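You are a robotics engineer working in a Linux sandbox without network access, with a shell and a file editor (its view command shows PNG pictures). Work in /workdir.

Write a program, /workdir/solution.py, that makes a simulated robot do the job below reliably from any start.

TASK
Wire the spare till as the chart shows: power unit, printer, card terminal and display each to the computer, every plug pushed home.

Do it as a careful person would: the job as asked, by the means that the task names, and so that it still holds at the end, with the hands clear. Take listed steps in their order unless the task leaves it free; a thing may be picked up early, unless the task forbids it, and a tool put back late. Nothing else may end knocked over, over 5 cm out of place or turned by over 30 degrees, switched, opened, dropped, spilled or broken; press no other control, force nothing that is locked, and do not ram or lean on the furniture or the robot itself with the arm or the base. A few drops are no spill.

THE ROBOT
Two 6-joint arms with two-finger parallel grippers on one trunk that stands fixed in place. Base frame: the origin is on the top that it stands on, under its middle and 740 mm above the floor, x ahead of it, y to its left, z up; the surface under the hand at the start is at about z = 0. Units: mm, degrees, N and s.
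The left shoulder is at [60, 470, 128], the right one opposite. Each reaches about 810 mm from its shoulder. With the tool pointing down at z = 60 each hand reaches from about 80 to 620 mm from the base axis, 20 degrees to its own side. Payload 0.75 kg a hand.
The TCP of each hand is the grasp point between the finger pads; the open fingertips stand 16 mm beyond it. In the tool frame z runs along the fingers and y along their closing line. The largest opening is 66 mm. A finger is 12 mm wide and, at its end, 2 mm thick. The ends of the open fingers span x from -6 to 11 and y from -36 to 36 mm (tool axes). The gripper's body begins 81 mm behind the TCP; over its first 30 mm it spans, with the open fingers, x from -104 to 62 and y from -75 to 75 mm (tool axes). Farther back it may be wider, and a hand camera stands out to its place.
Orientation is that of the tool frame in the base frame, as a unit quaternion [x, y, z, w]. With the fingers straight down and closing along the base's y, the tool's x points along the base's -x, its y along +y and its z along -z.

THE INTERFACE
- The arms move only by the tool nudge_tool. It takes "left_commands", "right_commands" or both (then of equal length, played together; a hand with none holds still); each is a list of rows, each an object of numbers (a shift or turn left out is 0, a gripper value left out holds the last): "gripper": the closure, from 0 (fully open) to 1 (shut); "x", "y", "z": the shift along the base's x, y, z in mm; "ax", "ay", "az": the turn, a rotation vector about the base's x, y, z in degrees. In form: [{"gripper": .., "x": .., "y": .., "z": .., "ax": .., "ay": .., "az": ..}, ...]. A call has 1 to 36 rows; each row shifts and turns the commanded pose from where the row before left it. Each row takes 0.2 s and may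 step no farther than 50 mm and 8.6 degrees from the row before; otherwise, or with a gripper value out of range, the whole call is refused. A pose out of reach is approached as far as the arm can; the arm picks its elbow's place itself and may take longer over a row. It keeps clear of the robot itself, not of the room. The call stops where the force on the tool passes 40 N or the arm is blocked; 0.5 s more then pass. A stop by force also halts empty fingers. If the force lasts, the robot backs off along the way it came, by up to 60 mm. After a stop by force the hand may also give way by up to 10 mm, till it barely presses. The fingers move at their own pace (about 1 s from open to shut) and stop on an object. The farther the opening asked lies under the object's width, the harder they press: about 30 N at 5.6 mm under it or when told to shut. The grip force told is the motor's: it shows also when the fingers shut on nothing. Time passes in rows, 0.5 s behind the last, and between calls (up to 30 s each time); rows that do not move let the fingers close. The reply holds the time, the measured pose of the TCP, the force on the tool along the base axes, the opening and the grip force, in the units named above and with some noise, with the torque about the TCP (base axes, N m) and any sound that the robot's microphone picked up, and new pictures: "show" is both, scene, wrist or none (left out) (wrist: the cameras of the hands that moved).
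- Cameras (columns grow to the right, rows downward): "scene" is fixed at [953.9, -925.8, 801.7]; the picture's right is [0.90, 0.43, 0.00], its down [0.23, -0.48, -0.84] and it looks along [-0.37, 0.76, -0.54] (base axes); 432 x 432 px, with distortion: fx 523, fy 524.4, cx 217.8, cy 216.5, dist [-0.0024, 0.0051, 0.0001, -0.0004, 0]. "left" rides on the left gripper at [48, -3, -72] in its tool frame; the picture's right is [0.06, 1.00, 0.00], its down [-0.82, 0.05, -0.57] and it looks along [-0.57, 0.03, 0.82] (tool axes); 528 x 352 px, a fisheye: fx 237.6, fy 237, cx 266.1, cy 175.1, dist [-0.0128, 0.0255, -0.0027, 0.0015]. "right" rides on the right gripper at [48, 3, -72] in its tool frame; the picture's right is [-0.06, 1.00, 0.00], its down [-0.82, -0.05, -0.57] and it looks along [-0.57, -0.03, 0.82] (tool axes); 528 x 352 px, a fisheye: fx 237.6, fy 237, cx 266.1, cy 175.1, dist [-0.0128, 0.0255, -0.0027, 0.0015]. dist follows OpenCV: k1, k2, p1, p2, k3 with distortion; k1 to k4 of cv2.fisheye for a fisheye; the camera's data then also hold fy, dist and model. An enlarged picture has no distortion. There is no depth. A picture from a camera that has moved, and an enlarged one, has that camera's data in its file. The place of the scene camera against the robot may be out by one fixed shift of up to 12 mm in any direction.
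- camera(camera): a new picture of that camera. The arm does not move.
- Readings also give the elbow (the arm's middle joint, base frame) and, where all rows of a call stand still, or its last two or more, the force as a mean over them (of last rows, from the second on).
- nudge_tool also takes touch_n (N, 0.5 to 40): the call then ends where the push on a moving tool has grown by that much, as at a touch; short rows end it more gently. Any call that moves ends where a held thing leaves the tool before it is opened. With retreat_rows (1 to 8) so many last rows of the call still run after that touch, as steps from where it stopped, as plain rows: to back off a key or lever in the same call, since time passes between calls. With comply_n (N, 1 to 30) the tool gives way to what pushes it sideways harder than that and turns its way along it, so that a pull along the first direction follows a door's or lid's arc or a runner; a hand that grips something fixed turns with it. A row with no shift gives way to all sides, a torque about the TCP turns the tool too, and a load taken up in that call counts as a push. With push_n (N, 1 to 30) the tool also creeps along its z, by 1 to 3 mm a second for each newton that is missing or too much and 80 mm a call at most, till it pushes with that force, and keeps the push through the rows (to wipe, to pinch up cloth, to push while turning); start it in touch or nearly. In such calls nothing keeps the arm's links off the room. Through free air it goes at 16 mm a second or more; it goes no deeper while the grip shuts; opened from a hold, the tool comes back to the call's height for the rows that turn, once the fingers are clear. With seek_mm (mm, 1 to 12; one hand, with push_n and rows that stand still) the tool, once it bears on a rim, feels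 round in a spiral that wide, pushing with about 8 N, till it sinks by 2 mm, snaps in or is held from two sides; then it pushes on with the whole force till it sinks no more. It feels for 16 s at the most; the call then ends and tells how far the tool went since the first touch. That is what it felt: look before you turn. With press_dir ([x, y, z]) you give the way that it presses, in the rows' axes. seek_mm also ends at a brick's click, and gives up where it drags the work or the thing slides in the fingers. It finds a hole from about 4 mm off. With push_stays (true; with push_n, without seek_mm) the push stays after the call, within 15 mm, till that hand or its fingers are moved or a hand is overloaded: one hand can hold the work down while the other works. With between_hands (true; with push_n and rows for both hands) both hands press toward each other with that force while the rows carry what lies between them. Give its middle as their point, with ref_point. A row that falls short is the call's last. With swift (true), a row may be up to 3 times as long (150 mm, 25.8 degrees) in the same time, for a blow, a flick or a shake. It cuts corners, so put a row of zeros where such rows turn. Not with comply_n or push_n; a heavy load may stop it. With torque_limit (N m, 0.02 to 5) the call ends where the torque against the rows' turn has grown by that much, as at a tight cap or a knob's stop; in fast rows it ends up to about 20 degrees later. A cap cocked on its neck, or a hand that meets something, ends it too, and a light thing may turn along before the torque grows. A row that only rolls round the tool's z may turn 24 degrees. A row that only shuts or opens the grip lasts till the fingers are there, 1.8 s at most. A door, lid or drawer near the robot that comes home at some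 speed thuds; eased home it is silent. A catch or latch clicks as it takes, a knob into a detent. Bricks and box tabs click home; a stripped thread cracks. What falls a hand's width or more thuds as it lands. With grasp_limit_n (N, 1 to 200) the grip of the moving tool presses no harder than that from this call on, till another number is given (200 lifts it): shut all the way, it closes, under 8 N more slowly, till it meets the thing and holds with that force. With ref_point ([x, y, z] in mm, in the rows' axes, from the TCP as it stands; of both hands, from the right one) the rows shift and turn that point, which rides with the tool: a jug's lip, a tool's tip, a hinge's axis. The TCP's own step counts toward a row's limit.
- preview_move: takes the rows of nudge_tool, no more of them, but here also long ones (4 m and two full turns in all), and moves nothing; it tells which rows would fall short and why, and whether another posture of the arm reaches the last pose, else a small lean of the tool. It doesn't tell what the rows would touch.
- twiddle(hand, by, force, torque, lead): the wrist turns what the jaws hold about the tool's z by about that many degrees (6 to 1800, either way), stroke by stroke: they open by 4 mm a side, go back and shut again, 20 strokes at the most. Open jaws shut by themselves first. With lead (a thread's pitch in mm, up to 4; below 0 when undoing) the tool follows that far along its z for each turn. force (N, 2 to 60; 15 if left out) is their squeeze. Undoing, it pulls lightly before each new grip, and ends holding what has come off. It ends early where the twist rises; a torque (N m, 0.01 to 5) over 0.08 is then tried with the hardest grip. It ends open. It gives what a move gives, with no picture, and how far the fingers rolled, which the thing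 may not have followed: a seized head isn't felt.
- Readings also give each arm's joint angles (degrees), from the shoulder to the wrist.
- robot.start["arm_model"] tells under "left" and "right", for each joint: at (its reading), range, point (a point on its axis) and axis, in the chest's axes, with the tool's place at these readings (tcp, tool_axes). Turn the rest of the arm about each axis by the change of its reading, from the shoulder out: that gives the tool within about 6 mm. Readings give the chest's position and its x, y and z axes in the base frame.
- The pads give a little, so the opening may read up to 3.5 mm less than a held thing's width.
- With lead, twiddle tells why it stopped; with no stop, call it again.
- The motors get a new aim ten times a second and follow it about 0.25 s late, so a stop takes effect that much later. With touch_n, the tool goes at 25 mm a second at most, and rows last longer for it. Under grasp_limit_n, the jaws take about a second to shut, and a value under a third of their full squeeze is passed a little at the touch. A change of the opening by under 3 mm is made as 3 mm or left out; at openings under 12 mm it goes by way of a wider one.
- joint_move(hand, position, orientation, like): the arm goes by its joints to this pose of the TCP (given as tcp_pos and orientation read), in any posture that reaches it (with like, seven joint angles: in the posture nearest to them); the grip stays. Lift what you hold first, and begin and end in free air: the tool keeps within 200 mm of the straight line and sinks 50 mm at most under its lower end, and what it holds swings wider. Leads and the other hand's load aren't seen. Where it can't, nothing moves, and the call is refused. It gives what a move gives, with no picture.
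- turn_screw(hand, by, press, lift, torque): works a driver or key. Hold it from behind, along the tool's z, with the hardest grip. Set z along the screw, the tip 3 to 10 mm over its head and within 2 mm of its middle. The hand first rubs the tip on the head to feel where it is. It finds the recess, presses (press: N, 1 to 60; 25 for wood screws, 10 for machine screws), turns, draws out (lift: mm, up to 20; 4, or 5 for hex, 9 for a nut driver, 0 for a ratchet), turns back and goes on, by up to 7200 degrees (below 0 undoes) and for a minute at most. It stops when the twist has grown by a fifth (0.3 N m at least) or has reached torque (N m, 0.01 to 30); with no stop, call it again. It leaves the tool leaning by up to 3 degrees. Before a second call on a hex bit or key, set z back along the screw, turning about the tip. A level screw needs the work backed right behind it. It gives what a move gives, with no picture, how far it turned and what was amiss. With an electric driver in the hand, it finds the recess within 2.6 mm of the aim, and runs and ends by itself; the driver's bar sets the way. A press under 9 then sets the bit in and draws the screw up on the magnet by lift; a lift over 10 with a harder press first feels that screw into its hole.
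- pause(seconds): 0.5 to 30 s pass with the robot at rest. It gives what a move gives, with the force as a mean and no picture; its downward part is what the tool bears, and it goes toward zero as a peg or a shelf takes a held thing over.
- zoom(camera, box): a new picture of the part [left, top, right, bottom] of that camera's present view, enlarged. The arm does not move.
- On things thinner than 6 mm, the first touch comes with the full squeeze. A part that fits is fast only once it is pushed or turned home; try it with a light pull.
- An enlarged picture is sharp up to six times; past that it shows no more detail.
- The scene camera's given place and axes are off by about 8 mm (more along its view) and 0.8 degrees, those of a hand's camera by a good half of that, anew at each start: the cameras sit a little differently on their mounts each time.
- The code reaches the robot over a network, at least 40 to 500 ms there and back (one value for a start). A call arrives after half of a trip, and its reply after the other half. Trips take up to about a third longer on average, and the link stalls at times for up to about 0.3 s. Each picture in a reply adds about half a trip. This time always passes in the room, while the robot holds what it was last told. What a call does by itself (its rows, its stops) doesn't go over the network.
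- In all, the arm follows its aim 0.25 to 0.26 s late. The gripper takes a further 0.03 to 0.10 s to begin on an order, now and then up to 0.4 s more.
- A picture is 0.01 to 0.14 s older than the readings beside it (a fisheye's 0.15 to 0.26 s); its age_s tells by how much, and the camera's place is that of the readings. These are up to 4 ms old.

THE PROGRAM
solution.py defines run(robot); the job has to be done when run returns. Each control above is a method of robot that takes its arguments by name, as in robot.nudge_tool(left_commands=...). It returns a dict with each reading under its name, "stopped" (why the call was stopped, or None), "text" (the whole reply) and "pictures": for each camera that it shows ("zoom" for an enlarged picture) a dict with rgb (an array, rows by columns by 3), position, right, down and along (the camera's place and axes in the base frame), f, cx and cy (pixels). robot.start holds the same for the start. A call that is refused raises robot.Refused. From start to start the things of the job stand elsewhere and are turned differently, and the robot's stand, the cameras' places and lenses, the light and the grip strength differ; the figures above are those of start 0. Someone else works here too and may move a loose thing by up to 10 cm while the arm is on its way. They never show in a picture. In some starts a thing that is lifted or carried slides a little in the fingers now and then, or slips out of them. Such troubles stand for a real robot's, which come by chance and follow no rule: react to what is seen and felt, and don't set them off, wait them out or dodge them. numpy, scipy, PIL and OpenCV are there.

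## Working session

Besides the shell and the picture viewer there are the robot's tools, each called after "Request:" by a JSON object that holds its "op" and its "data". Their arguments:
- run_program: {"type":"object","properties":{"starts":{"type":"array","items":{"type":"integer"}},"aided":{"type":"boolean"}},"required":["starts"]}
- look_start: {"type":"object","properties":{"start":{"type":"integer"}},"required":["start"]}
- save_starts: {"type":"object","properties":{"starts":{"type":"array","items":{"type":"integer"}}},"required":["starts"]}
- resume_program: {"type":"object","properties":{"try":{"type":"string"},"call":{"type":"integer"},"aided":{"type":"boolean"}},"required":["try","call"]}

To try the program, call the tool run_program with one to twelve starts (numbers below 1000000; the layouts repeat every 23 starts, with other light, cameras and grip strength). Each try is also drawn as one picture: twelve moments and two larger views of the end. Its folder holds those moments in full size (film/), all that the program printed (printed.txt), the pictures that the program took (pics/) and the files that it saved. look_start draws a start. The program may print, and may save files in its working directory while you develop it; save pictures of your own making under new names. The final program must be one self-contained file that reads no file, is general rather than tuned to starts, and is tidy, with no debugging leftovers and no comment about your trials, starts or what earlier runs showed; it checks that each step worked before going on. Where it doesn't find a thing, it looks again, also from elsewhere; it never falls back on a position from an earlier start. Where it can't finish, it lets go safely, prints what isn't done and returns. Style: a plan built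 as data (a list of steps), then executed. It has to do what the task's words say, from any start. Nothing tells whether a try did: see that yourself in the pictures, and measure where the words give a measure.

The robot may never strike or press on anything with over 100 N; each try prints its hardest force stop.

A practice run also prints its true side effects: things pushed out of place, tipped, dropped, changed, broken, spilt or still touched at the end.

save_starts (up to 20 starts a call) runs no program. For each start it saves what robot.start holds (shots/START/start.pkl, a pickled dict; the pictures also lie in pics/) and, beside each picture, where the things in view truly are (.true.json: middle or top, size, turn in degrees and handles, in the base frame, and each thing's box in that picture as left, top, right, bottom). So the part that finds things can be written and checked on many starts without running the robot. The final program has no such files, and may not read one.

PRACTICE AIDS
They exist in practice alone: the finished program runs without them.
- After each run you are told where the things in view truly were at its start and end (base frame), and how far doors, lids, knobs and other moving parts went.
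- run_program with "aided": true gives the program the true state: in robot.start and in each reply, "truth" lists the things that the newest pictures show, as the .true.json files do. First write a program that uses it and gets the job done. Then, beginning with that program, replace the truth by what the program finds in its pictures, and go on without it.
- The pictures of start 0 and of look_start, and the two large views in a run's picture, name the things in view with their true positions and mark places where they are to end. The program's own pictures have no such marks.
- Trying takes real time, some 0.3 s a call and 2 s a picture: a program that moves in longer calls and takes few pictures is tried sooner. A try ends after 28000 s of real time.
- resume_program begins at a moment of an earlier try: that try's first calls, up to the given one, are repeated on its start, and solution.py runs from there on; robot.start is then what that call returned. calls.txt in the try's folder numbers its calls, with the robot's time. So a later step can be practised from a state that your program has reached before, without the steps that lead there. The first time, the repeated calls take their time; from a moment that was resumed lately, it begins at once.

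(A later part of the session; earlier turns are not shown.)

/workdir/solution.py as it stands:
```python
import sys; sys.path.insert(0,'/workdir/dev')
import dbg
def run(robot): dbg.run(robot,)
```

```bash
cd /workdir/dev && cat mk.sh final.sh && diff -r src src_v10 | head -300
```

```text
#!/bin/bash
# usage: mk.sh 'steps=4' | mk.sh "resume=('020_start0',123),only=True"
cd /workdir/dev; cat src/*.py > main.py; python -c "import main" || exit 1
cat > /workdir/solution.py <<F
import sys; sys.path.insert(0,'/workdir/dev')
import dbg
def run(robot): dbg.run(robot,$1)
F
#!/bin/bash
cd /workdir/dev; cat src/*.py | grep -v '^\s*DBG(' > /workdir/solution.py; cd /workdir; python -c "import solution" && python -m pyflakes solution.py 2>/dev/null; grep -c DBG solution.py; wc -l solution.py
diff -r src/a_base.py src_v10/a_base.py
13c13
< from scipy.sparse.csgraph import connected_components, dijkstra
---
> from scipy.sparse.csgraph import dijkstra
diff -r src/d_bench.py src_v10/d_bench.py
4d3
< CORD_GAP = 26.0  # the longest hidden piece across which a cord is followed
74d72
<         boxes += [(self.seated_pose(s) @ shift(-33, 0, -1), np.array([8, 3, 3])) for s in self.filled]  # stiff cords
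188c186
<         """What a view shows of a lead, less specks and what is off the table. One that is plugged in sags."""
---
>         """What a view shows of a lead, less stray specks. One that is plugged in sags from its sockets."""
194,196c192
<         tree = cKDTree(points)
<         _, patches = connected_components(tree.sparse_distance_matrix(tree, CORD_GAP))
<         return points[np.bincount(patches, self.local(points)[:, 0] < TABLE_FRONT - 10)[patches] > 24]
---
>         return points[cKDTree(points).query_ball_point(points, 30, return_length=True) > 24]
225c221
<         run, _, end = dijkstra(tree.sparse_distance_matrix(tree, CORD_GAP).tocsr(), indices=range(len(ends)),
---
>         run, _, end = dijkstra(tree.sparse_distance_matrix(tree, 26).tocsr(), indices=range(len(ends)),
240,258d235
< 
<     def farthest(self, colour, pose):
<         """The point of a lead that is farthest from a frame."""
<         points = np.r_[self.cords[colour], [pose[:3, 3]]]
<         return points[length(points - pose[:3, 3]).argmax()]
< 
<     def open_piece(self, colour, chance):
<         """The frame at a piece of cord that is well away from the plugs, the row and the table's edge."""
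<         tree, run, _ = self.trace(colour)
<         cost = np.abs(self.local(tree.data)[:, 0] - TABLE_FRONT / 2) / 40 + 9 * (run < 55) + chance(len(run))
<         return flat(*tree.data[cost.argmin()], bearing(tree.data.mean(0) - tree.data[cost.argmin()]))
< 
<     def draped(self, colour):
<         """Whether a cord runs from its plug up over the devices' faces."""
<         trace = self.trace(colour)
<         if trace is None or not self.plugs:
<             return False
<         x, y, _ = self.local(trace[0].data[(trace[1] > 55) & (trace[1] < HALF_LEAD)]).T
<         return np.any((x < 16) & (np.abs(y) < ROW_HALF))
diff -r src/e_grips.py src_v10/e_grips.py
74,75c74,75
< def sprung(plugs, mates, side, kept=1.0):
<     """Free plugs, as their springy cord turns them. Friction keeps a share of their turn against it, up to a limit."""
---
> def sprung(plugs, mates, side):
>     """Plugs that lie free, turned as far as their springy cord turns them against the table's friction."""
79c79
<     return plugs @ turn(Z, off - np.clip(kept * off, -25, 25))
---
>     return plugs @ turn(Z, off - np.clip(off, -25, 25))
171,172c171
<             cost = self.outlook({socket: sprung(spots, plugs[mate], side, 0.55),
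<                                  mate: sprung(plugs[mate], spots, -side)})
---
>             cost = self.outlook({socket: sprung(spots, plugs[mate], side), mate: sprung(plugs[mate], spots, -side)})
175c174
<             cost = self.outlook({socket: sprung(spots, self.bench.seated_pose(mate), side, 0.27)})
---
>             cost = self.outlook({socket: spots})
diff -r src/f_job.py src_v10/f_job.py
515,517c515,518
<     def tug(self, colour, wanted):
<         """Draws the part of a lead near a point onto open table."""
<         tug = cheapest(Hauler(self.bench, colour, self.chance).tugs(wanted))
---
>     def tug(self, colour, anchor):
>         """Draws the part of a lead that is farthest from a point onto open table."""
>         cord = np.r_[self.bench.cords[colour], [anchor]]
>         tug = cheapest(Hauler(self.bench, colour, self.chance).tugs(cord[length(cord - anchor).argmax()]))
522,536d522
<     def lift_off(self, colour):
<         """Takes a lead off a device by a piece that lies on the table, and lays it along the open strip's middle."""
<         bench = self.bench
<         piece = bench.open_piece(colour, self.chance)
< 
<         def costs(lays):
<             x, way = bench.local(apply(lays, [[0, 0, 0], [-BEND_BACK, 0, 0]]))[..., 0], inverse(piece) @ lays
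<             return ((x - 95) ** 2).sum(1) / 300 + length(way[:, :3, 3]) / 200 + np.abs(yaw_of(way)) / 45
< 
<         haul = cheapest(Hauler(bench, colour, self.chance).hauls(piece, costs, np.inf))
<         if haul is None:
<             self.tug(colour, piece[:3, 3])
<         else:
<             self.haul(colour, haul)
< 
540c526
<         for _ in range(6):
---
>         for _ in range(5):
542d527
<             bend, anchors = bench.bend(colour, 15), [*bench.plugs, bench.row]
544,555c529,540
<                 self.tug(colour, bench.farthest(colour, bench.row @ shift(-1e5)))
<             elif bend is None and bench.draped(colour):
<                 self.lift_off(colour)
<             elif bend is None:
<                 self.tug(colour, bench.farthest(colour, anchors[self.setbacks % len(anchors)]))
<             elif haul := cheapest(Hauler(bench, colour, self.chance).hauls(bend, goal_costs, relay_cost)):
<                 self.haul(colour, haul)
<                 if haul.final:
<                     return
<                 relay_cost *= 3
<             else:
<                 self.tug(colour, bend[:3, 3])
---
>                 self.tug(colour, apply(bench.row, [-1e5, 0, 0]))
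>                 continue
>             bend, haul = bench.bend(colour, 15), None
>             if bend is not None:
>                 haul = cheapest(Hauler(bench, colour, self.chance).hauls(bend, goal_costs, relay_cost))
>             if haul is None:
>                 self.tug(colour, [*bench.plugs, bench.row][0][:3, 3])
>                 continue
>             self.haul(colour, haul)
>             if haul.final:
>                 return
>             relay_cost *= 3
678,688d662
<     def move_plug(self, router, move):
<         """Takes a plug into its socket, or else to a better place. Tells whether it went home."""
<         arm, socket, plug, grip, spots = move
<         hold = self.pick(arm, socket.colour, plug, grip)
<         if not spots:
<             if self.plug_in(arm, socket, hold):
<                 return True
<             hold, spots = see_hold(self.rig, arm, socket.colour, hold, LOOSE_HOLD), router.spots(socket)
<         self.put_down(arm, router.set_down(arm, hold, arm.joints[5], *spots)[1])
<         return False
< 
692c666
<             self.tug(colour, self.bench.farthest(colour, seated[0]))
---
>             self.tug(colour, seated[0][:3, 3])
712c686,689
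<             elif self.move_plug(router, move):
---
>                 continue
>             arm, socket, plug, grip, spots = move
>             hold = self.pick(arm, colour, plug, grip)
>             if not spots and self.plug_in(arm, socket, hold):
713a691,693
>             else:
>                 hold = hold if spots else see_hold(self.rig, arm, colour, hold, LOOSE_HOLD)
>                 self.put_down(arm, router.set_down(arm, hold, arm.joints[5], *spots or router.spots(socket))[1])
```

```bash
cd /workdir/dev && sed -n 305,485p src/f_job.py
```

```text
    def calibrate_arm(self, arm, rays):
        """Shows a hand's camera its own fingers, and enough labels and plugs that the scene camera sees too."""
        bench, choices, sightings = self.bench, [], []
        side = np.sign(bench.local(shoulder(arm.side))[1])
        for count, (x, y, z) in enumerate(CALIBRATION_TARGETS, 1):
            choices += bench.choices(arm, self.look_at(apply(bench.row, [x, side * y, z]), arm), rays)
            if count == 3:
                self.calibrate_mount(arm)
            sightings = bench.likeliest(choices) if count >= 3 else []
            if len(sightings) >= 7:
                break
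        DBG("matched", len(sightings), len(choices))
        bench.sightings += sightings
        bench.calibrate()

    def find_devices(self):
        """Looks along the row for the devices whose labels have not been seen yet."""
        bench = self.bench
        for y in (-290, 290, -190, 190):
            if len(bench.along) < 2 * len(COLOURS):
                target = apply(bench.row, [0, y, SOCKET_Z + LABEL_UP])
                arm = min(self.rig.arms, key=lambda arm: length(target - shoulder(arm.side)))
                bench.note_labels(arm, self.look_at(target, arm))
        for colour in COLOURS:
            bench.sockets(colour)

    def chart_views(self):
        """The scene camera's view of where the chart may stand, and then each hand's from high up."""
        middle = apply(self.bench.row, [-280, 0, 0]) * [1, 0, 0]
        yield self.rig.scene_view(middle + lattice((-160, 160), (-400, 400), (200, 330)))
        for y, arm in product((400, 330), self.rig.arms):
            place = np.array([450 if middle[0] < 300 else 270, y * SIDES[arm.side], 380])
            self.travel(arm, shift(*place) @ pointing_down(bearing(middle - place), -45))
            view = self.rig.hand_view(arm, WIDE_BOX)
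            self.park()
            yield view

    def locate_chart(self):
        self.park()
        for chart in map(find_chart, self.chart_views()):
            if chart is not None:
                self.bench.chart = chart
                return
        raise Trouble("the chart is not in sight")

    def lead_targets(self, colour):
        """Where to look for a lead: where it is thought to lie, along the table, and round what has turned up."""
        def ends_and_middle(points):
            first = points[length(points - points.mean(0)).argmax()]
            return np.array([first, points[length(points - first).argmax()], points.mean(0)])

        bench = self.bench
        sweep = apply(bench.row, lattice([120], range(-500, 501, 200), [0]))
        targets = ends_and_middle(np.r_[bench.cords[colour], bench.laid.get(colour, [sweep.mean(0)])])
        yield from targets
        yield from (spot for spot in sweep[np.argsort(length(sweep - targets[2]))] if len(bench.cords[colour]) < 500)
        if len(bench.cords[colour]):
            yield from (spot for spot in ends_and_middle(bench.cords[colour]) if length(targets - spot).min() > 40)

    def find_lead(self, colour, found, from_close=False):
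        """Looks with the scene camera, then with the hands. Tells whether enough of a lead has been found."""
        bench = self.bench
        self.park()
        bench.calibrate()
        bench.forget_leads()
        bench.note_leads(bench.table_view(), colour, np.inf)
        if from_close:
            bench.plugs = []
        for target in self.lead_targets(colour):
            if found():
                break
            bench.note_leads(self.look_at(target), colour, HAND_SIGHT)
        return found()

    def find_snags(self):
        """Sees which leads lie under others, or are wound round them."""
        self.park()
        view = self.bench.table_view()
        for colour in COLOURS:
            self.bench.forget_leads()
            self.bench.note_leads(view, colour, np.inf)
            self.snags[colour] = self.bench.snag(view, colour)
        DBG("snags", self.snags)

    # The chart

    def set_chart_aside(self):
        bench = self.bench
        self.locate_chart()
        middle = apply(bench.row, [25, 0, 0])[0]
        rooms = [[arm_clearance([(chart, np.array([8, CHART_HALF, CHART_TOP]))], side,
                                joints_for(side, shift(middle, -20 * sign, 50) @ pointing_down(0)), 0)
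                  for side, sign in SIDES.items()] for chart in (bench.chart, CHART_ASIDE)]
        if min(rooms[0]) < min(10, *rooms[1]):
            if self.chart_home is None:
                self.chart_home = bench.chart
            self.carry_chart(CHART_ASIDE)

    def put_chart_back(self):
        if self.chart_home is not None:
            self.locate_chart()
            self.carry_chart(self.chart_home)

    def chart_grip(self, arm, places):
        """A grip on the chart's top edge that the arm reaches at all these places."""
        y, lean = options(range(110, 191, 20), range(0, 66, 5))
        sign = SIDES[arm.side]
        grips = shift(0, sign * y, CHART_TOP - 8 - lean / 6) @ pointing_down(-90 * sign, -lean)
        tools = np.array([shift(z=z) @ place @ grips for place in places for z in (0, 50)])
        wrists = length(wrist_of(arm.side, tools)[..., :2])
        cost = (shortfall(arm.reach_room(tools), 30) + shortfall(arm.joint_room(joints_for(arm.side, tools)), 12)
                + shortfall(wrists - 60, 80)).max(0) + np.abs(y - 160) / 200 + np.abs(lean - 30) / 200
        return grips[cost.argmin()]

    def carry_chart(self, goal):
        """Lifts the chart a little with both hands and stands it at the goal."""
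        rig, bench, start = self.rig, self.bench, self.bench.chart
        grips = {arm: self.chart_grip(arm, (start, goal)) for arm in rig.arms}

        def swing(postures):
            rig.follow({arm: np.linspace(arm.joints, posture, 15)[1:] for arm, posture in postures.items()})

        def to_height(z, rows):
            rises = {arm: np.linspace(0, z + grip[2, 3] - arm.pose[2, 3], rows) for arm, grip in grips.items()}
            rig.follow({arm: joints_for(arm.side, shift(z=rise) @ arm.pose) for arm, rise in rises.items()})

        def move(a, b, pace):
            step = step_between(a, b)
            t = np.linspace(0, 1, int(max(length(step[:3]), 3 * abs(step[5])) / pace) + 2)[1:]
            places = shift(*np.outer(step[:3], t)) @ a @ turn(Z, step[5] * t)
            rig.follow({arm: joints_for(arm.side, places @ grip) for arm, grip in grips.items()})

        clear, lifted = shift(z=50), shift(z=16)
        rig.open(rig.arms, FULL_GAP)
        above = {arm: joints_for(arm.side, clear @ start @ grip) for arm, grip in grips.items()}
        swing({arm: np.r_[arm.rest[0], joints[1:]] for arm, joints in above.items()})
        swing(above)
        try:
            move(clear @ start, start, 8)
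            rig.open(rig.arms, 0)
            if min(arm.gap for arm in rig.arms) < 0.8:
                raise Trouble("the chart is not between the fingers")
            move(start, lifted @ start, 4)
            move(lifted @ start, lifted @ goal, 10)
            bench.chart = goal
        finally:
            for z, rows in ((0, 6), (50, 6)):
                with suppress(Trouble):
                    to_height(z, rows)
                rig.open(rig.arms, FULL_GAP)
            swing({arm: np.r_[arm.rest[0], arm.joints[1:]] for arm in rig.arms})
            swing({arm: arm.rest for arm in rig.arms})
        self.locate_chart()
        feet = [[0, -100, 0], [0, 100, 0]]
        if length(apply(bench.chart, feet) - apply(goal, feet)).max() > 25:
            raise Trouble("the chart does not stand where it was put")

    # Whole leads

    def see_cord(self, colour, pinch):
        """Finds the piece to be pinched with the hand's camera. Gives how far off it is, and how high it lies."""
        bench, arm = self.bench, pinch.arm
        view = self.rig.hand_view(arm, arm.box_round(pinch.spot, 65))
        bench.hide_devices(view, 12)
        off_cord = cv2.distanceTransform(1 - view.coloured(colour), cv2.DIST_L2, 5) / view.scale_at(pinch.spot)
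        likeness = np.where(view.hidden, 0.3, np.maximum(1 - off_cord / 6, 0) ** 2).astype(np.float32)
        piece = bench.cords[colour][length(bench.cords[colour] - pinch.spot) < 45][::2]
        slant = self.rig.scene_pose[:3, 3] - pinch.spot
        guesses = lattice(range(-16, 17, 2), range(-16, 17, 2), range(0, 43, 3))
        shifts = guesses * [1, 1, 0] + guesses[:, 2:] * slant / slant[2]
        match = sample(likeness, view.project(piece + shifts[:, None]), 0.3).mean(1)
        best = (match - (length(guesses[:, :2]) / 40) ** 2 - guesses[:, 2] / 300).argmax()
        DBG("cord", shifts[best], match[best])
        if match[best] < (0.29 if self.setbacks else 0.45):  # a device may hide most of it
            raise Trouble("the cord is not where it was seen")
        return shifts[best]

    def pinch_cord(self, colour, pinch):
        rig, arm = self.rig, pinch.arm
        rig.open([arm], PINCH_GAP)
        self.travel(arm, pinch.lift[1], floor=CARRY_Z)
```

```bash
cd /workdir/dev && cat src/d_bench.py
```

```text
# -------------------------------------------------------------------------------------------- bench

HAND_SIGHT = 340.0  # how far off a hand's camera still places things well
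CORD_GAP = 26.0  # the longest hidden piece across which a cord is followed
ERROR_SPREAD = [12, 12, 18, .6, .6, .6] + 2 * [.85, .45, .55, 2.3, 1.1, 2.5] + [40, 40, 5]  # scene camera, arms, row

Socket = namedtuple("Socket", "colour device")
Sighting = namedtuple("Sighting", "arm reading local mark")  # a mark is a socket, or a ray of the scene camera


def sighting(arm, view, point, mark):
    return Sighting(arm, None if arm is None else arm.reading, apply(inverse(view.pose), point), mark)


class Bench:
    """Where things are. The row's x points out of the devices' faces and its y runs along them."""

    def __init__(self, rig):
        self.rig = rig
        self.row = self.first_row = self.chart = None
        self.along = {Socket(colour, "computer"): y for colour, y in PORTS.items()}
        self.sightings, self.errors = [], np.zeros(len(ERROR_SPREAD))
        self.filled = set()
        self.plugs, self.cords, self.laid = [], {}, {}

    def local(self, points):
        return apply(inverse(self.row), points)

    def sockets(self, colour):
        """A lead's sockets, first that of the plug which lies on the left when both point at the row."""
        sockets = [Socket(colour, "computer"), Socket(colour, DEVICES[colour])]
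        if sockets[1] not in self.along:
            raise Trouble(f"the {DEVICES[colour]} has not been found")
        return sorted(sockets, key=self.along.get)

    def loose(self, colour):
        return 2 - sum(socket.colour == colour for socket in self.filled)

    def socket_pose(self, socket):
        return self.row @ flat(0, self.along[socket], SOCKET_Z, 180)

    def seated_pose(self, socket):
        return self.socket_pose(socket) @ shift(-BODY[socket.colour][0])

    @property
    def cramped(self):
        """Whether the printer's lead, once plugged in, crosses the strip of table that both arms reach."""
        return self.local([0, 0, 0])[1] - self.along[Socket("blue", "computer")] < 45

    def on_table(self, points):
        x, y, _ = np.moveaxis(self.local(points), -1, 0)
        return (x > np.where(np.abs(y) > ROW_HALF, -320, -12)) & (x < TABLE_FRONT + 30) & (np.abs(y) < TABLE_HALF - 15)

    def in_sight(self, points):
        """Whether the scene camera sees these points."""
        starts = points[..., None, :]
        lines = starts + np.arange(1, 8)[:, None] / 40 * (self.rig.scene_pose[:3, 3] - starts)
        return self.rig.in_scene(points) & (clearance(self.housings(), lines) > 12)

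    def housings(self):
        """Boxes round the devices, or round where they may stand as long as they have not been found."""
        if self.row is None:
            return [(shift(500), np.array([300, TABLE_HALF, 135]))]
        places = {"computer": 0.0, **{s.device: y for s, y in self.along.items() if s.device != "computer"}}
        boxes = [(y, box) for device, y in places.items() for box in HOUSINGS[device]]
        if len(places) < len(HOUSINGS):
            boxes.append((0.0, (0, 150, 420, 138)))
        return [(self.row @ shift(-(near + far) / 2, y), np.array([(far - near) / 2, half, top]))
                for y, (near, far, half, top) in boxes]

    def obstacles(self):
        boxes = self.housings() + [(shift(), np.array([42, 42, 170])), (shift(), np.array([25, 25, 900]))]
        boxes += [(self.seated_pose(s) @ shift(-5), BODY[s.colour] + [5, 0, 0]) for s in self.filled]
        boxes += [(self.seated_pose(s) @ shift(-33, 0, -1), np.array([8, 3, 3])) for s in self.filled]  # stiff cords
        if self.chart is not None:
            boxes.append((self.chart, np.array([8, CHART_HALF, CHART_TOP])))
        return boxes

    def note(self, arm, view, point, mark):
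        self.sightings.append(sighting(arm, view, point, mark))
        if isinstance(mark, Socket):
            self.along.setdefault(mark, self.local(point)[1])

    def labels(self, arm, view, colour):
        if arm is None:
            return find_labels(view, colour, yaw_of(self.row) + 180, (8, 8, 1, .3, .3, 2))
        points = find_labels(view, colour, yaw_of(self.row) + 180, (20, 20, 20, 3, 3, 3), [VIVID])
        return [point for point in points if length(point - view.pose[:3, 3]) < HAND_SIGHT]

    def note_labels(self, arm, view):
        """Takes the labels on the row's line for those of the computer or of their colour's device."""
        for colour in COLOURS:
            points = self.labels(arm, view, colour)
            x, y, _ = self.local(np.reshape(points, (-1, 3))).T
            for socket in (Socket(colour, "computer"), Socket(colour, DEVICES[colour])):
                if socket in self.along:
                    misses = np.hypot(x, y - self.along[socket])
                else:
                    aside = y * np.sign(self.along[Socket(colour, "computer")])
                    misses = np.where((aside > 145) & (aside < ROW_HALF), np.abs(x), np.inf)
                if misses.min(initial=np.inf) < 30:
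                    self.note(arm, view, points[misses.argmin()], socket)
        self.calibrate()
        view.pose = self.rig.scene_pose if arm is None else arm.pose @ arm.mount

    def scene_ray(self, point):
        return unit(apply(inverse(self.rig.scene_pose), point))

    def unknowns(self):
        """The errors and the devices' places along the row, and how widely they spread."""
        places = list(self.along.values())[len(COLOURS):]
        return np.r_[self.errors, places], np.r_[ERROR_SPREAD, len(places) * [1e4]]

    def unpack(self, x):
        """The scene camera's pose, the joint offsets, the row and the sockets' places that the unknowns stand for."""
        along = {**self.along, **dict(zip(list(self.along)[len(COLOURS):], x[21:]))}
        row = self.first_row @ flat(x[18], x[19], 0, x[20])
        return camera_pose(self.rig.scene) @ twist(x[:6]), x[6:18].reshape(2, 6), row, along

    def misses(self, x, sightings):
        """By how much each sighting misses its mark: across the line of sight and, from close by, along it."""
        scene, offsets, row, along = self.unpack(x)
        cameras, marks = np.tile(scene, (len(sightings), 1, 1)), []
        for arm, its in zip(self.rig.arms, offsets):
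            own = [i for i, s in enumerate(sightings) if s.arm is arm]
            readings = np.reshape([sightings[i].reading for i in own], (-1, 6))
            cameras[own] = tool_at(arm.side, readings + its) @ arm.mount
        for s in sightings:
            if isinstance(s.mark, Socket):
                marks.append(apply(row, [0, along[s.mark], SOCKET_Z + LABEL_UP]))
            else:
                ray = scene[:3, :3] @ s.mark
                marks.append(scene[:3, 3] + ray * (LYING_Z - scene[2, 3]) / ray[2])
        local = np.array([s.local for s in sightings])
        miss = apply(inverse(cameras), np.array(marks)[:, None])[:, 0] - local
        farther = np.sum(miss * unit(local), 1)
        return np.c_[miss - farther[:, None] * unit(local), 0.45 * farther * (length(local) < 130)]

    def calibrate(self):
        """Fits the scene camera's error, both arms' joint offsets and the row to all sightings."""
        x, spread = self.unknowns()
        for scale in (8, 3, 1.2) if self.sightings else ():
            x = solve(lambda x: self.misses(x, self.sightings).ravel(), x, spread, scale, 1)
        self.errors, (left, right) = x[:len(ERROR_SPREAD)], self.rig.arms
        self.rig.scene_pose, (left.offsets, right.offsets), self.row, self.along = self.unpack(x)

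    def choices(self, arm, view, rays):
        """For each label and plug in a hand's view, its sightings as each mark of its colour."""
        seen = [(label, [socket for socket in self.along if socket.colour == colour])
                for colour in COLOURS for label in self.labels(arm, view, colour)]
        self.hide_devices(view, 8)
        seen += [(fit_plug(view, colour, plug, (8, 8, 8, 2, 2, 5))[0][:3, 3], rays[colour])
                 for colour in COLOURS for plug in find_plugs(view, colour, self.on_table)]
        return [[sighting(arm, view, point, mark) for mark in marks] for point, marks in seen if marks]

    def likeliest(self, choices):
        """One sighting or none of each choice, so that they agree best with each other and with those so far."""
        if not choices:
            return []
        offered, known = [*self.sightings, *chain(*choices)], len(self.sightings)
        x, spread = self.unknowns()
        miss, slope = linearised(lambda x: self.misses(x, offered)[:, :3] / 2.5, x)

        def cost(taken):
            A, b = np.r_[slope[taken].reshape(-1, len(x)), np.diag(1 / spread)], np.r_[miss[taken].ravel(), x / spread]
            return np.linalg.lstsq(A, b, rcond=None)[1].sum() - 12 * len(taken)

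        guesses, first = [list(range(known))], known
        for choice in choices:
            guesses += [guess + [first + i] for guess in guesses for i in range(len(choice))]
            guesses, first = sorted(guesses, key=cost)[:60], first + len(choice)
        return [offered[i] for i in guesses[0][known:]]

    def hide_devices(self, view, grow):
        solids = [apply(T, np.maximum(CORNERS * half, [-1e3, -1e3, 0])) for T, half in self.housings()]
        view.hidden |= view.cover([corners - 8 * self.row[:3, 0] for corners in solids])
        solids = [apply(self.socket_pose(socket), LABEL_OUTLINE[0]) for socket in self.along]
        solids += [apply(self.seated_pose(s) @ shift(-5), CORNERS * (BODY[s.colour] + [5, 0, 0])) for s in self.filled]
        view.hidden |= view.cover(solids, grow)

    def table_view(self):
        return self.rig.scene_view(apply(self.row, lattice((-20, TABLE_FRONT + 25), (-560, 560), (0, 40))))

    def forget_leads(self):
        self.plugs, self.cords = [], {colour: np.zeros((0, 3)) for colour in COLOURS}

    def cord_points(self, view, colour, within):
        """What a view shows of a lead, less specks and what is off the table. One that is plugged in sags."""
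        uv = np.argwhere(view.coloured(colour))[:, ::-1]
        points = view.at_height(uv, CORD_Z)
        for _ in range(0 if self.loose(colour) else 4):
            points = view.at_height(uv, np.interp(self.local(points)[:, :1], (45, 170), (SOCKET_Z, CORD_Z)))
        points = 2 * np.unique((points[within(points)] / 2).round(), axis=0)
        tree = cKDTree(points)
        _, patches = connected_components(tree.sparse_distance_matrix(tree, CORD_GAP))
        return points[np.bincount(patches, self.local(points)[:, 0] < TABLE_FRONT - 10)[patches] > 24]

    def note_leads(self, view, colour, sight):
        """Adds the cords that a view shows, and the loose plugs of one colour."""
        def within(points):
            return self.on_table(points) & (length(points - view.pose[:3, 3]) < sight)

        self.hide_devices(view, 5)
        for each in COLOURS:
            self.cords[each] = np.r_[self.cords[each], self.cord_points(view, each, within)]
        self.plugs += [plug for plug in find_plugs(view, colour, within)
                       if all(length(plug[:3, 3] - known[:3, 3]) > 22 for known in self.plugs)]
        del self.plugs[self.loose(colour):]

    def clutter(self, colour):
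        """A tree of the points where other leads lie, and of where cords come out of sockets."""
        points = [self.laid.get(each, cord) if len(cord) < 200 else cord
                  for each, cord in self.cords.items() if each != colour]
        points += [apply(self.socket_pose(socket), lattice(range(-90, 0, 5), [0], [0])) for socket in self.filled]
        return cKDTree(np.concatenate(points)[:, :2])

    def trace(self, colour):
        """A tree of a loose lead's points, the run of cord from each to the nearer plug, and which that is."""
        cord = self.cords[colour]
        if len(cord) < 50:
            return None
        thickest = cord[cKDTree(cord).query_ball_point(cord, 9, return_length=True).argmax()]
        ends = [plug[:3, 3] for plug in self.plugs] or [thickest]
        tree = cKDTree(np.r_[ends, 4 * np.unique((cord / 4).round(), axis=0)] * [1, 1, 0])
        run, _, end = dijkstra(tree.sparse_distance_matrix(tree, CORD_GAP).tocsr(), indices=range(len(ends)),
                               min_only=True, return_predecessors=True)
        return tree, run, end

    def bend(self, colour, slack=0):
        """The frame at a loose lead's middle, with its x towards the plugs. With slack, one side may be unseen."""
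        cord, trace = self.cords[colour], self.trace(colour)
        if trace is None:
            return None
        off = np.abs(trace[1] - HALF_LEAD)
        middle = trace[0].data[off.argmin()]
        distances = length(cord - middle)
        ways = unit(cord - middle)[(distances > 14) & (distances < 28)]
        cut_off = off.min() >= slack and length(ways.sum(0)) >= 0.9 * len(ways)
        return None if off.min() > 70 or cut_off else flat(*middle, bearing(cord[distances < 90].mean(0) - middle))

    def farthest(self, colour, pose):
        """The point of a lead that is farthest from a frame."""
        points = np.r_[self.cords[colour], [pose[:3, 3]]]
        return points[length(points - pose[:3, 3]).argmax()]

    def open_piece(self, colour, chance):
        """The frame at a piece of cord that is well away from the plugs, the row and the table's edge."""
        tree, run, _ = self.trace(colour)
        cost = np.abs(self.local(tree.data)[:, 0] - TABLE_FRONT / 2) / 40 + 9 * (run < 55) + chance(len(run))
        return flat(*tree.data[cost.argmin()], bearing(tree.data.mean(0) - tree.data[cost.argmin()]))

    def draped(self, colour):
        """Whether a cord runs from its plug up over the devices' faces."""
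        trace = self.trace(colour)
        if trace is None or not self.plugs:
            return False
        x, y, _ = self.local(trace[0].data[(trace[1] > 55) & (trace[1] < HALF_LEAD)]).T
        return np.any((x < 16) & (np.abs(y) < ROW_HALF))

    def overhangs(self, colour):
        trace = self.trace(colour)
        return trace is not None and self.local(trace[0].data[trace[1] < HALF_LEAD])[:, 0].max() > TABLE_FRONT + 20

    def snag(self, view, colour):
        """How badly a lead would catch on others if lifted: a little under them, a lot if wound round them."""
        trace, snag = self.trace(colour), 0
        for other in set(COLOURS) - {colour} if trace else ():
            tree, run, end = trace
            under, over = (tree.query(find_crossings(view, *pair))[1] for pair in ((colour, other), (other, colour)))
            wound = any(run[o] < run[u] - 8 and (end[o] == end[u] or run[u] > HALF_LEAD - 25)
                        for u, o in product(under, over))
            snag += np.sum(run[under] > 35) + 10 * wound
        return snag

    def shows_plug(self, view, socket):
        top = apply(self.seated_pose(socket), lattice(range(-10, 11, 5), (-4, 0, 4), [LYING_Z]))
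        return sample(view.coloured(socket.colour), view.project(top), 0).mean() > 0.3
```

```bash
cd /workdir/dev && cat src/e_grips.py
```

```text
# ------------------------------------------------------------------------------------ choosing grips

PAD = shift(3.5, 0, 12)  # the middle of what the fingertips grip, in the tool's frame
REAR = -9.0  # where a plug is gripped to be pushed in, from its middle
FINGER_EDGE = np.linspace(*finger_rings(0)[0, [0, -1], 0], 74)  # the slanting one that faces a device's top edge
HOVER = 42.0
SAG = 2.5  # how far a plug's tip dips as the arm gives under the push
UNREADY = 1.5  # the cost of a plug that has to be moved before it can be plugged in
SPOT_AXES = range(-195, -44, 15), range(-300, 301, 15), range(-110, 111, 10)  # x, y and yaw before a socket

# How the hand stands to a plug. Roll and skew only serve to reach it: the jaws turn the plug as they shut.
Grip = namedtuple("Grip", "along heading lean roll skew")
# How a socket is served: the arm, its wrist's roll, the leans with their costs, and the cost of each spot.
Entry = namedtuple("Entry", "arm roll leans readiness")
Move = namedtuple("Move", "arm socket plug grip spots")  # with no spots, the plug goes into its socket


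def rear_grip(lean):
    """A grip to push a plug in. The more the fingers lean over the device, the farther back they have to be."""
    return Grip(REAR - np.clip(lean / 2, 0, 2), 0, lean, 0, 0)


def jaw_gap(colour, grip):
    return 2 * BODY[colour][1] + 13 + np.abs(grip.skew) / 3


def above_table(tool, gap, room=1.3):
    """The pose, raised as far as keeps the fingertips off the table."""
    lowest = apply(tool, finger_rings(gap)[:, 0].reshape(-1, 3))[..., 2].min(-1)
    return shift(z=np.maximum(room - lowest, 0)) @ tool


def gripping(colour, plug, grip):
    """The tool's pose to take a plug that lies on the table. A grip far back is as much higher, too."""
    pads = plug @ shift(grip.along, 0, max(REAR - grip.along, 0))
    tool = pads @ turn(Z, grip.skew) @ turn(X, grip.roll) @ pointing_down(grip.heading, grip.lean)
    return above_table(tool @ inverse(PAD), 2 * BODY[colour][1] + 10)


def hold_of(colour, grip):
    """The tool's pose in the frame of the plug, once the jaws have shut."""
    return shift(z=-LYING_Z) @ gripping(colour, shift(z=LYING_Z), grip._replace(roll=0, skew=0))


def tip_of(colour):
    return shift(BODY[colour][0] + TIP[colour][0])


def shortfall(room, enough):
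    """A cost that grows from 0 at enough room to 1 at none, and steeply beyond."""
    return np.maximum(1 - room / enough, 0) ** 2 + 10 * np.maximum(-room / enough, 0)


def best_entry(bench, arm, socket, hold):
    """How a held plug is best tilted about its tip to go home, what that costs, and the wrist's roll there."""
    pitch, roll = options(range(-6, 7), range(-20, 21, 5) if socket.colour == "red" else [0])
    tilts = turn(Y, pitch - SAG) @ turn(X, roll)
    tools = bench.socket_pose(socket) @ shift(TIP[socket.colour][0]) @ tilts @ inverse(tip_of(socket.colour)) @ hold
    joints = joints_for(arm.side, tools)
    cost = (shortfall(arm_clearance(bench.obstacles(), arm.side, joints, 2 * BODY[socket.colour][1]), 6)
            + shortfall(clearance(bench.housings(), apply(tools, FINGER_EDGE)), 5)
            + shortfall(arm.reach_room(tools) - 7, 9) + shortfall(arm.joint_room(joints) - 1, 6)
            + (pitch / 3) ** 2 + np.abs(roll) / 50)
    return cost.min(), tilts[cost.argmin()], joints[cost.argmin(), 5]


def entry_choices(bench, socket):
    """For each arm and each lean of its grip: the cost of serving a socket, that arm and lean, and the wrist's roll."""
    for arm, lean in product(bench.rig.arms, range(-20, 15, 2)):
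        cost, _, roll = best_entry(bench, arm, socket, hold_of(socket.colour, rear_grip(lean)))
        yield cost + abs(lean) / 100, arm, lean, roll


def sprung(plugs, mates, side, kept=1.0):
    """Free plugs, as their springy cord turns them. Friction keeps a share of their turn against it, up to a limit."""
    chord = (plugs - mates)[..., :2, 3]
    splay = 1.35 * np.degrees(np.arcsin(np.clip((length(chord) - LEAD_WIDTH) / 400, 0, 1)))
    off = wrap(bearing(chord) + side * (splay - 90) - yaw_of(plugs))
    return plugs @ turn(Z, off - np.clip(kept * off, -25, 25))


def nearness(tree, points, reach):
    """From 1 on one of the tree's points to 0 that far from all of them."""
    return np.maximum(1 - tree.query(points[..., :2], distance_upper_bound=np.max(reach))[0] / reach, 0) ** 2


class Router:
    """Finds the next move that brings a lead's plugs nearer to their sockets. Costs count in extra moves."""

    def __init__(self, bench, colour, chance):
        self.bench, self.colour, self.chance = bench, colour, chance
        self.boxes = bench.obstacles()
        left, right = bench.sockets(colour)
        self.mate, self.side = {left: right, right: left}, {left: 1, right: -1}
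        self.entries = {socket: self.find_entry(socket) for socket in (left, right) if socket not in bench.filled}
        self.others = bench.clutter(colour)

    def strain(self, arm, tool):
        """Joint angles for a pose near the table, and the cost of being close to the arm's limits there."""
        joints = joints_for(arm.side, tool)
        reach = arm.reach_room(shift(z=15) @ tool) - 2
        return joints, 0.5 * (shortfall(reach, 14) + shortfall(arm.joint_room(joints) - 1, 6))

    def crowding(self, arm, joints):
        return 0.5 * shortfall(arm_clearance(self.boxes, arm.side, joints, 2 * BODY[self.colour][1] + 18) - 2, 8)

    def find_entry(self, socket):
        choices = list(entry_choices(self.bench, socket))
        least, arm, best, roll = min(choices, key=lambda choice: choice[0])
        if least > 4:
            raise Trouble("neither hand reaches the socket")
        leans = {lean: cost - least for cost, its, lean, _ in choices if its is arm and cost < least + 0.5}
        x, y, yaw = np.meshgrid(*SPOT_AXES, indexing="ij")
        spots = self.bench.socket_pose(socket) @ flat(x, y, LYING_Z - SOCKET_Z, yaw)
        readiness = np.full(x.shape, UNREADY)
        for lean in {best, min(leans)}:
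            joints, cost = self.strain(arm, gripping(self.colour, spots, rear_grip(lean)))
            cost += leans[lean]
            better = (cost < readiness) & (np.abs(joints[..., 5] - roll) < 150)
            cost[better] += self.crowding(arm, joints[better])
            readiness[better] = np.minimum(cost, readiness)[better]
        return Entry(arm, roll, leans, gaussian_filter(readiness, (0.7, 0.7, 1.2)))

    def clutter(self, plugs):
        points = apply(plugs, lattice((-26, REAR, 6, 22), [0], [0]))
        return nearness(self.others, points, [22, 36, 26, 20]) @ [0.6, 2.5, 1, 0.5]

    def to_go(self, socket, plugs):
        """The cost of getting a plug that lies like this into its socket."""
        entry, local = self.entries[socket], inverse(self.bench.socket_pose(socket)) @ plugs.reshape(-1, 4, 4)
        x, y, yaw = place = local[:, 0, 3], local[:, 1, 3], yaw_of(local)
        index = [(value - axis.start) / axis.step for value, axis in zip(place, SPOT_AXES)]
        cost = map_coordinates(entry.readiness, index, order=1, cval=UNREADY)
        cost += np.hypot(x + 70, y) / 600 + np.abs(yaw) / 400
        beyond = np.maximum(stretch(entry.arm.side, plugs) - 650, 0)
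        return cost.reshape(plugs.shape[:-2]) + beyond / 80 + self.clutter(plugs)

    def afterwards(self, first, plugs):
        """The same for the lead's other plug, once the first is in."""
        second, seated = self.mate[first], self.bench.seated_pose(first)
        local = apply(inverse(seated), plugs[..., :3, 3])
        hemmed_in = np.clip((55 - self.side[second] * local[..., 1]) / 35, 0, 1.5)
        dragged = np.maximum(length(local) - 260, 0) / 100
        return self.to_go(second, sprung(plugs, seated, self.side[second])) + hemmed_in + dragged

    def outlook(self, plugs):
        """The cost of finishing the lead, with its loose plugs given by their sockets."""
        if len(plugs) == 1:
            (socket, plug), = plugs.items()
            return self.afterwards(self.mate[socket], plug)
        return np.minimum(*(self.to_go(a, plugs[a]) + self.afterwards(a, plugs[b]) for a, b in permutations(plugs)))

    def lay_costs(self, lays):
        return self.outlook({socket: lays @ shift(0, side * LEAD_WIDTH / 2, LYING_Z)
                             for socket, side in self.side.items()})

    def loose_plugs(self):
        """The loose plugs by their sockets, such that the lead does not cross itself."""
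        def crossing(plugs):
            return sum(side * apply(inverse(a), b[:3, 3])[1] for side, a, b in zip((1, -1), plugs, plugs[::-1]))

        return dict(zip(self.entries, min(permutations(self.bench.plugs), key=crossing)))

    def spots(self, socket):
        """Places to put a socket's plug down, with their costs."""
        plugs, mate, side = self.loose_plugs(), self.mate[socket], self.side[socket]
        x, y, yaw = options((62, 78, 95, 115, 140), range(-400, 401, 16), range(60, 301, 12))
        spots = self.bench.row @ flat(x, y, LYING_Z, yaw)
        spots = spots[clearance(self.boxes, apply(spots, [[-30, 0, 0], [0, 0, 0], [28, 0, 0]])) > 25]
        if mate in plugs:
            cost = self.outlook({socket: sprung(spots, plugs[mate], side, 0.55),
                                 mate: sprung(plugs[mate], spots, -side)})
            cost += np.maximum(length((spots - plugs[mate])[:, :3, 3]) - 240, 0) / 100
        else:
            cost = self.outlook({socket: sprung(spots, self.bench.seated_pose(mate), side, 0.27)})
        cord, way = self.bench.cords[self.colour], inverse(plugs[socket]) @ spots
        own = cKDTree(cord[length(cord - plugs[socket][:3, 3]) > 40, :2])
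        cost += 0.4 * nearness(own, spots[:, :3, 3], 30) + length(way[:, :3, 3]) / 1000 + np.abs(yaw_of(way)) / 800
        return spots, cost + self.chance(len(spots))

    def set_down(self, arm, hold, wrist_roll, spots, spot_costs):
        """The best pose in which to let go of a held plug, with its cost."""
        rolls = np.array([0, -12, 12, -24, 24])
        tools = above_table(spots[:, None] @ turn(X, rolls) @ hold, 2 * BODY[self.colour][1] + 10, 2)
        joints, cost = self.strain(arm, tools)
        cost += spot_costs[:, None] + (rolls / 40) ** 2 + shortfall(170 - np.abs(joints[..., 5] - wrist_roll), 20)
        best = np.argsort(cost, axis=None)[:150]
        cost = cost.ravel()[best] + self.crowding(arm, joints.reshape(-1, 6)[best])
        return cost.min(), tools.reshape(-1, 4, 4)[best[cost.argmin()]]

    def best_grip(self, arm, plug, along, heading, lean):
        roll, skew = options((0, -5, 5, -10, 10), (0, -9, 9, -18, 18, -27, 27))
        joints, cost = self.strain(arm, gripping(self.colour, plug, Grip(along, heading, lean, roll, skew)))
        cost += self.crowding(arm, joints) + 0.3 * (roll / 10) ** 2 + 0.2 * (skew / 18) ** 2
        i = cost.argmin()
        return cost[i] + self.chance(1)[0], Grip(along, heading, lean, roll[i], skew[i]), joints[i, 5]

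    def moves(self, socket, plugs, detour):
        """The ways to take a socket's plug, to plug it in or to put it elsewhere, each with its cost."""
        entry, plug, mate = self.entries[socket], plugs[socket], self.mate[socket]
        rest = self.afterwards(socket, plugs[mate]) if mate in plugs else 0
        for lean, extra in entry.leans.items():
            cost, grip, roll = self.best_grip(entry.arm, plug, *rear_grip(lean)[:3])
            if cost < 0.6 + detour and abs(roll - entry.roll) < 190:
                yield cost + extra + rest + 0.6 * (grip.roll / 10) ** 2, Move(entry.arm, socket, plug, grip, None)
        spots = self.spots(socket)
        for arm, heading, lean in product(self.bench.rig.arms, (0, 180), (-37, -25, -12, 0, 12, 25, 37)):
            cost, grip, roll = self.best_grip(arm, plug, -2, heading, lean)
            if cost < 1:
                onward = self.set_down(arm, hold_of(self.colour, grip), roll, *spots)[0]
                if onward < 12:
                    yield detour + cost + onward + 0.25 * (lean / 37) ** 2, Move(arm, socket, plug, grip, spots)

    def next_move(self, detour):
        """The best move, given the cost of one that does not plug in."""
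        plugs = self.loose_plugs()
        moves = [move for socket in plugs for move in self.moves(socket, plugs, detour)]
        return min(moves, key=lambda move: move[0])[1] if moves else None


# ------------------------------------------------------------------------------------- carrying leads

FINGERTIP, PINCH_GAP = shift(3.5, 0, 16), 18.0

# In the frame of a slack lead, which is between its plugs: its points, and the way of its bend as it is laid.
SLACK_LEAD = np.r_[lattice(range(25, -201, -15), (-25, 25), [0]), lattice([-222], (-15, 15), [0])]
LAYING = shift([38, 38, -20, -90, -148, -194, -220, -BEND_BACK], 0, [305, 250, 218, 180, 138, 90, 45, 8])
LIFTING = shift([0, 0, 25, 70, 110], 0, [0, HOVER, 140, 230, 305])  # from where the bend lay

# A hold on a cord: where, how its normal is turned from the lead's heading, how the hand stands, and the lift.
Pinch = namedtuple("Pinch", "cost arm spot off heading lean lift")
Haul = namedtuple("Haul", "cost pinch lay swing laying final")


def cheapest(hauls):
    return min((haul for haul in hauls if haul.cost < 12), key=lambda haul: haul.cost, default=None)


def within_reach(arm, tools):
    """The poses, tilted about the fingertips towards the shoulder as far as the arm's reach demands."""
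    points = (tools @ FINGERTIP)[..., :3, 3]
    pivot = flat(*np.moveaxis(points, -1, 0), bearing(points - shoulder(arm.side)))
    local, tilt = inverse(pivot) @ tools, np.zeros(tools.shape[:-2])
    for _ in range(14):
        tilt += np.clip((14 - arm.reach_room(pivot @ turn(Y, -tilt) @ local)) / 3.7, 0, 8)
    return pivot @ turn(Y, -tilt) @ local


def pinching(arm, places, heading, lean):
    """The tool's poses to hold a cord at these frames. It leans less once it is well off the table."""
    lean = lean * np.interp(places[..., 2, 3], (60, 250), (1, 0.25))
    return within_reach(arm, places @ pointing_down(heading, lean) @ inverse(FINGERTIP))


class Hauler:
    """Plans how a whole lead is lifted by its bend and laid down slack, clear of the others."""

    def __init__(self, bench, colour, chance):
        self.bench, self.colour, self.chance = bench, colour, chance
        self.boxes, self.others = bench.obstacles(), bench.clutter(colour)

    def way_costs(self, arm, tools):
        """The cost of following poses, which run along the last of their axes."""
        joints = joints_for(arm.side, tools)
        steps = np.diff(joints, axis=-2)
        cost = 0.5 * (shortfall(arm.reach_room(tools), 8) + shortfall(arm.joint_room(joints) - 1, 8)
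                      + shortfall(np.minimum(85 - np.abs(joints[..., 3]), joints[..., 4] - 25), 15)).max(-1)
        cost += 9 * (np.abs(steps).max((-1, -2), initial=0) > 90)
        fair = cost < 2
        passed = np.concatenate([joints, *(joints[..., 1:, :] - share * steps for share in (0.33, 0.67))], -2)[fair]
        cost[fair] += 0.5 * shortfall(arm_clearance(self.boxes, arm.side, passed, PINCH_GAP) - 3, 12).max(-1)
        return cost

    def pinch_costs(self, arm, lifts):
        """For the ways of lifting a cord, the costs and poses of each stand of the hand, and those stands."""
        heading, lean = options((-90, 90), range(-48, 49, 12))
        tools = pinching(arm, lifts[:, None], heading[:, None], lean[:, None])
        roll = np.degrees(np.arcsin(tools[:, :, 0, 2, Y]))
        cluttered = nearness(self.others, apply(lifts[:, 0], lattice((-10, 0, 10), [0], [0])), 16).sum(-1)
        cost = self.way_costs(arm, tools) + (roll / 22) ** 4 + (roll / 40) ** 2 + 0.25 * (lean / 48) ** 2
        return cost + cluttered[:, None], tools, heading, lean

    def pieces(self, points):
        """About each of these points: the cord's middle, its bearing, and a cost if it is not a single line."""
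        cord = self.bench.cords[self.colour]
        pieces = [cord[length(cord - point) < 12] for point in points]
        _, sizes, axes = np.linalg.svd([np.cov(piece.T, bias=True) + np.eye(3) / 9 for piece in pieces])
        return np.array([piece.mean(0) for piece in pieces]), bearing(axes[:, 0]), 3 * (sizes[:, 1] / sizes[:, 0]) ** 2

    def pinches(self, arm, bend):
        """The arm's best holds near the bend, with the camera on either side."""
        cord = self.bench.cords[self.colour]
        near = cord[length(cord - bend[:3, 3]) < 22]
        spots, bearings, extra = self.pieces(near[np.argsort(near @ bend[:3, Y])][::len(near) // 8 + 1])
        offs = (bearings - yaw_of(bend)) % 180 - 90
        lifts = flat(*spots.T[:2], 0, yaw_of(bend))[:, None] @ LIFTING @ turn(Z, offs)[:, None]
        points, aloft = lifts[..., :3, 3], np.array([[0], [0], [0.5], [1], [1]])
        outward = (points - shoulder(arm.side)) * [1, 1, 0]
        points -= aloft * np.maximum(length(outward) - 670, 0)[..., None] * unit(outward)
        if self.bench.local(bend[:3, 3])[0] > 0:
            points += aloft * np.maximum(75 - self.bench.local(points)[..., :1], 0) * self.bench.row[:3, X]
        cost, tools, heading, lean = self.pinch_costs(arm, lifts)
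        cost = np.where(cost < 1.5, cost, np.inf)
        cost += (extra + length(spots - bend[:3, 3]) / 80 + (offs / 100) ** 2 + self.chance(len(spots)))[:, None]
        for way in (-90, 90):
            i, j = np.unravel_index(np.where(heading == way, cost, np.inf).argmin(), cost.shape)
            if np.isfinite(cost[i, j]):
                yield Pinch(cost[i, j], arm, spots[i], offs[i], heading[j], lean[j], tools[i, j])

    def tugs(self, wanted):
        """Each arm's best way to draw the cord, held near a point, to open table on its own side."""
        bench, cord = self.bench, self.bench.cords[self.colour]
        cord = cord[bench.local(cord)[:, 0] < TABLE_FRONT - 8]
        for plug in bench.plugs:
            cord = cord[length(cord - plug[:3, 3]) > 45]
        if len(cord) < 50:
            return
        spots, bearings, extra = self.pieces(cord[::len(cord) // 70 + 1])
        x = bench.local(spots)[:, :1]
        inward = np.clip(x + 115 - bench.local(wanted)[0], 90, 140) - x
        for arm in bench.rig.arms:
            along = np.clip(bench.local(shoulder(arm.side) / 2)[1] - bench.local(wanted)[1], -70, 70)
            steps = shift(inward * [0, 0, 0.5, 1, 1], along * np.array([0, 0, 0, 1, 1]), [0, HOVER, 60, 60, 8])
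            places = bench.row @ steps @ inverse(bench.row) @ flat(*spots.T[:2], 0, bearings + 90)[:, None]
            cost, tools, heading, lean = self.pinch_costs(arm, places)
            cost = np.where(cost < 1.5, cost, np.inf)
            cost += (extra + length(spots - wanted) / 150 + self.chance(len(spots)))[:, None]
            i, j = np.unravel_index(cost.argmin(), cost.shape)
            pinch = Pinch(cost[i, j], arm, spots[i], 0, heading[j], lean[j], tools[i, j, :2])
            yield Haul(pinch.cost, pinch, None, tools[i, j, 2:4], tools[i, j, 4:], False)

    def lays(self):
        """Places where the lead can lie, with the cost of what it lies on and of hanging over the edge."""
        x, y, yaw = options(range(-220, 201, 15), range(-620, 621, 20), range(0, 360, 15))
        lays = self.bench.row @ flat(x, y, 0, yaw)
        x, y, _ = np.moveaxis(self.bench.local(apply(lays, [[35, 0, 0], [-BEND_BACK, 0, 0]])), -1, 0)
        margins = np.minimum(TABLE_FRONT - x, TABLE_HALF - 25 - np.abs(y))
        fits = (margins > [92, -55]).all(1)  # a plug over the edge would drag its lead down
        fits &= (x > np.where(np.abs(y) > ROW_HALF, -280, 0)).all(1)
        lays, overhang = lays[fits], np.maximum([130, 15] - margins[fits], 0).sum(1)
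        points = apply(lays, SLACK_LEAD)
        free = (clearance(self.boxes, points) > 15) & (clearance(self.boxes, apply(lays, [[35, 0, 20]])) > 42)
        for side in SIDES:
            free &= length((points - shoulder(side))[..., :2]).min(1) > 140
        return lays[free], (overhang / 200 + nearness(self.others, points, 20).mean(1))[free]

    def swing(self, arm, ends):
        """The ends of a swing, raised so that the hanging plugs pass over the devices, and its cost."""
        ways = []
        for rise in (0, 40, 80, 120):
            raised = within_reach(arm, shift(z=rise) @ ends)
            joints = arm.course(*joints_for(arm.side, raised), 25)
            plugs = apply(tool_at(arm.side, joints), FINGERTIP[None, :3, 3]) - [0, 0, BEND_BACK + 25]
            room = min(arm_clearance(self.boxes, arm.side, joints, 0).min(), clearance(self.boxes, plugs).min() - 15)
            ways.append((0.3 * (shortfall(room, 20) + shortfall(arm.joint_room(joints).min(), 8)) + rise / 400, raised))
            if room > 20:
                break
        return min(ways, key=lambda way: way[0])

    def layings(self, pinch, lays, costs, final):
        """The best ways to lay the lead from this hold."""
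        arm, best = pinch.arm, np.argsort(costs)[:80]
        places = lays[best, None] @ LAYING @ turn(Z, pinch.off)
        tangent = pointing_down(pinch.heading, pinch.lean)[Y, :3]
        for share in (1, 0.3):
            tools = pinching(arm, places, pinch.heading, share * pinch.lean)
            astray = (inverse(places) @ tools)[..., :3, :3] @ tangent
            cost = (pinch.cost + costs[best] + self.way_costs(arm, tools) + 0.5 * astray[:, -1, 2] ** 2
                    + (wrap(bearing(astray) - 90) ** 2).max(1) / 50 ** 2)
            for i in np.argsort(cost)[:6]:
                extra, swing = self.swing(arm, np.array([pinch.lift[-1], tools[i, 0]]))
                yield Haul(cost[i] + extra, pinch, lays[best[i]], swing, tools[i], final[best[i]])

    def hauls(self, bend, goal_costs, relay_cost):
        """Ways straight to where the goal costs least, or to where the other hand can take the lead on."""
        lays, costs = self.lays()
        goals, bends = costs + goal_costs(lays) + self.chance(len(lays)), lays @ shift(-BEND_BACK)
        spans = {arm: stretch(arm.side, np.array([lays @ LAYING[0], bends])) for arm in self.bench.rig.arms}
        effort = {arm: ((np.maximum(span - 600, 0) / 150) ** 4 + shortfall(span - 120, 100)).sum(0)
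                  for arm, span in spans.items()}
        for arm, other in permutations(effort):
            pinches = list(self.pinches(arm, bend))
            shared = (effort[arm] < 1) & (stretch(other.side, bends) < 730) & bool(pinches)
            relayed = np.where(shared, costs + relay_cost + (goals + effort[other]).min(), np.inf)
            relayed[shared] += 1.5 * self.pinch_costs(other, bends[shared, None])[0].min(1)
            relayed += np.maximum(stretch(other.side, bends) - 600, 0) / 300
            relayed += nearness(self.others, bends[:, :3, 3], 40)
            for pinch in pinches:
                yield from self.layings(pinch, lays, np.minimum(goals, relayed) + effort[arm], goals < relayed)
```

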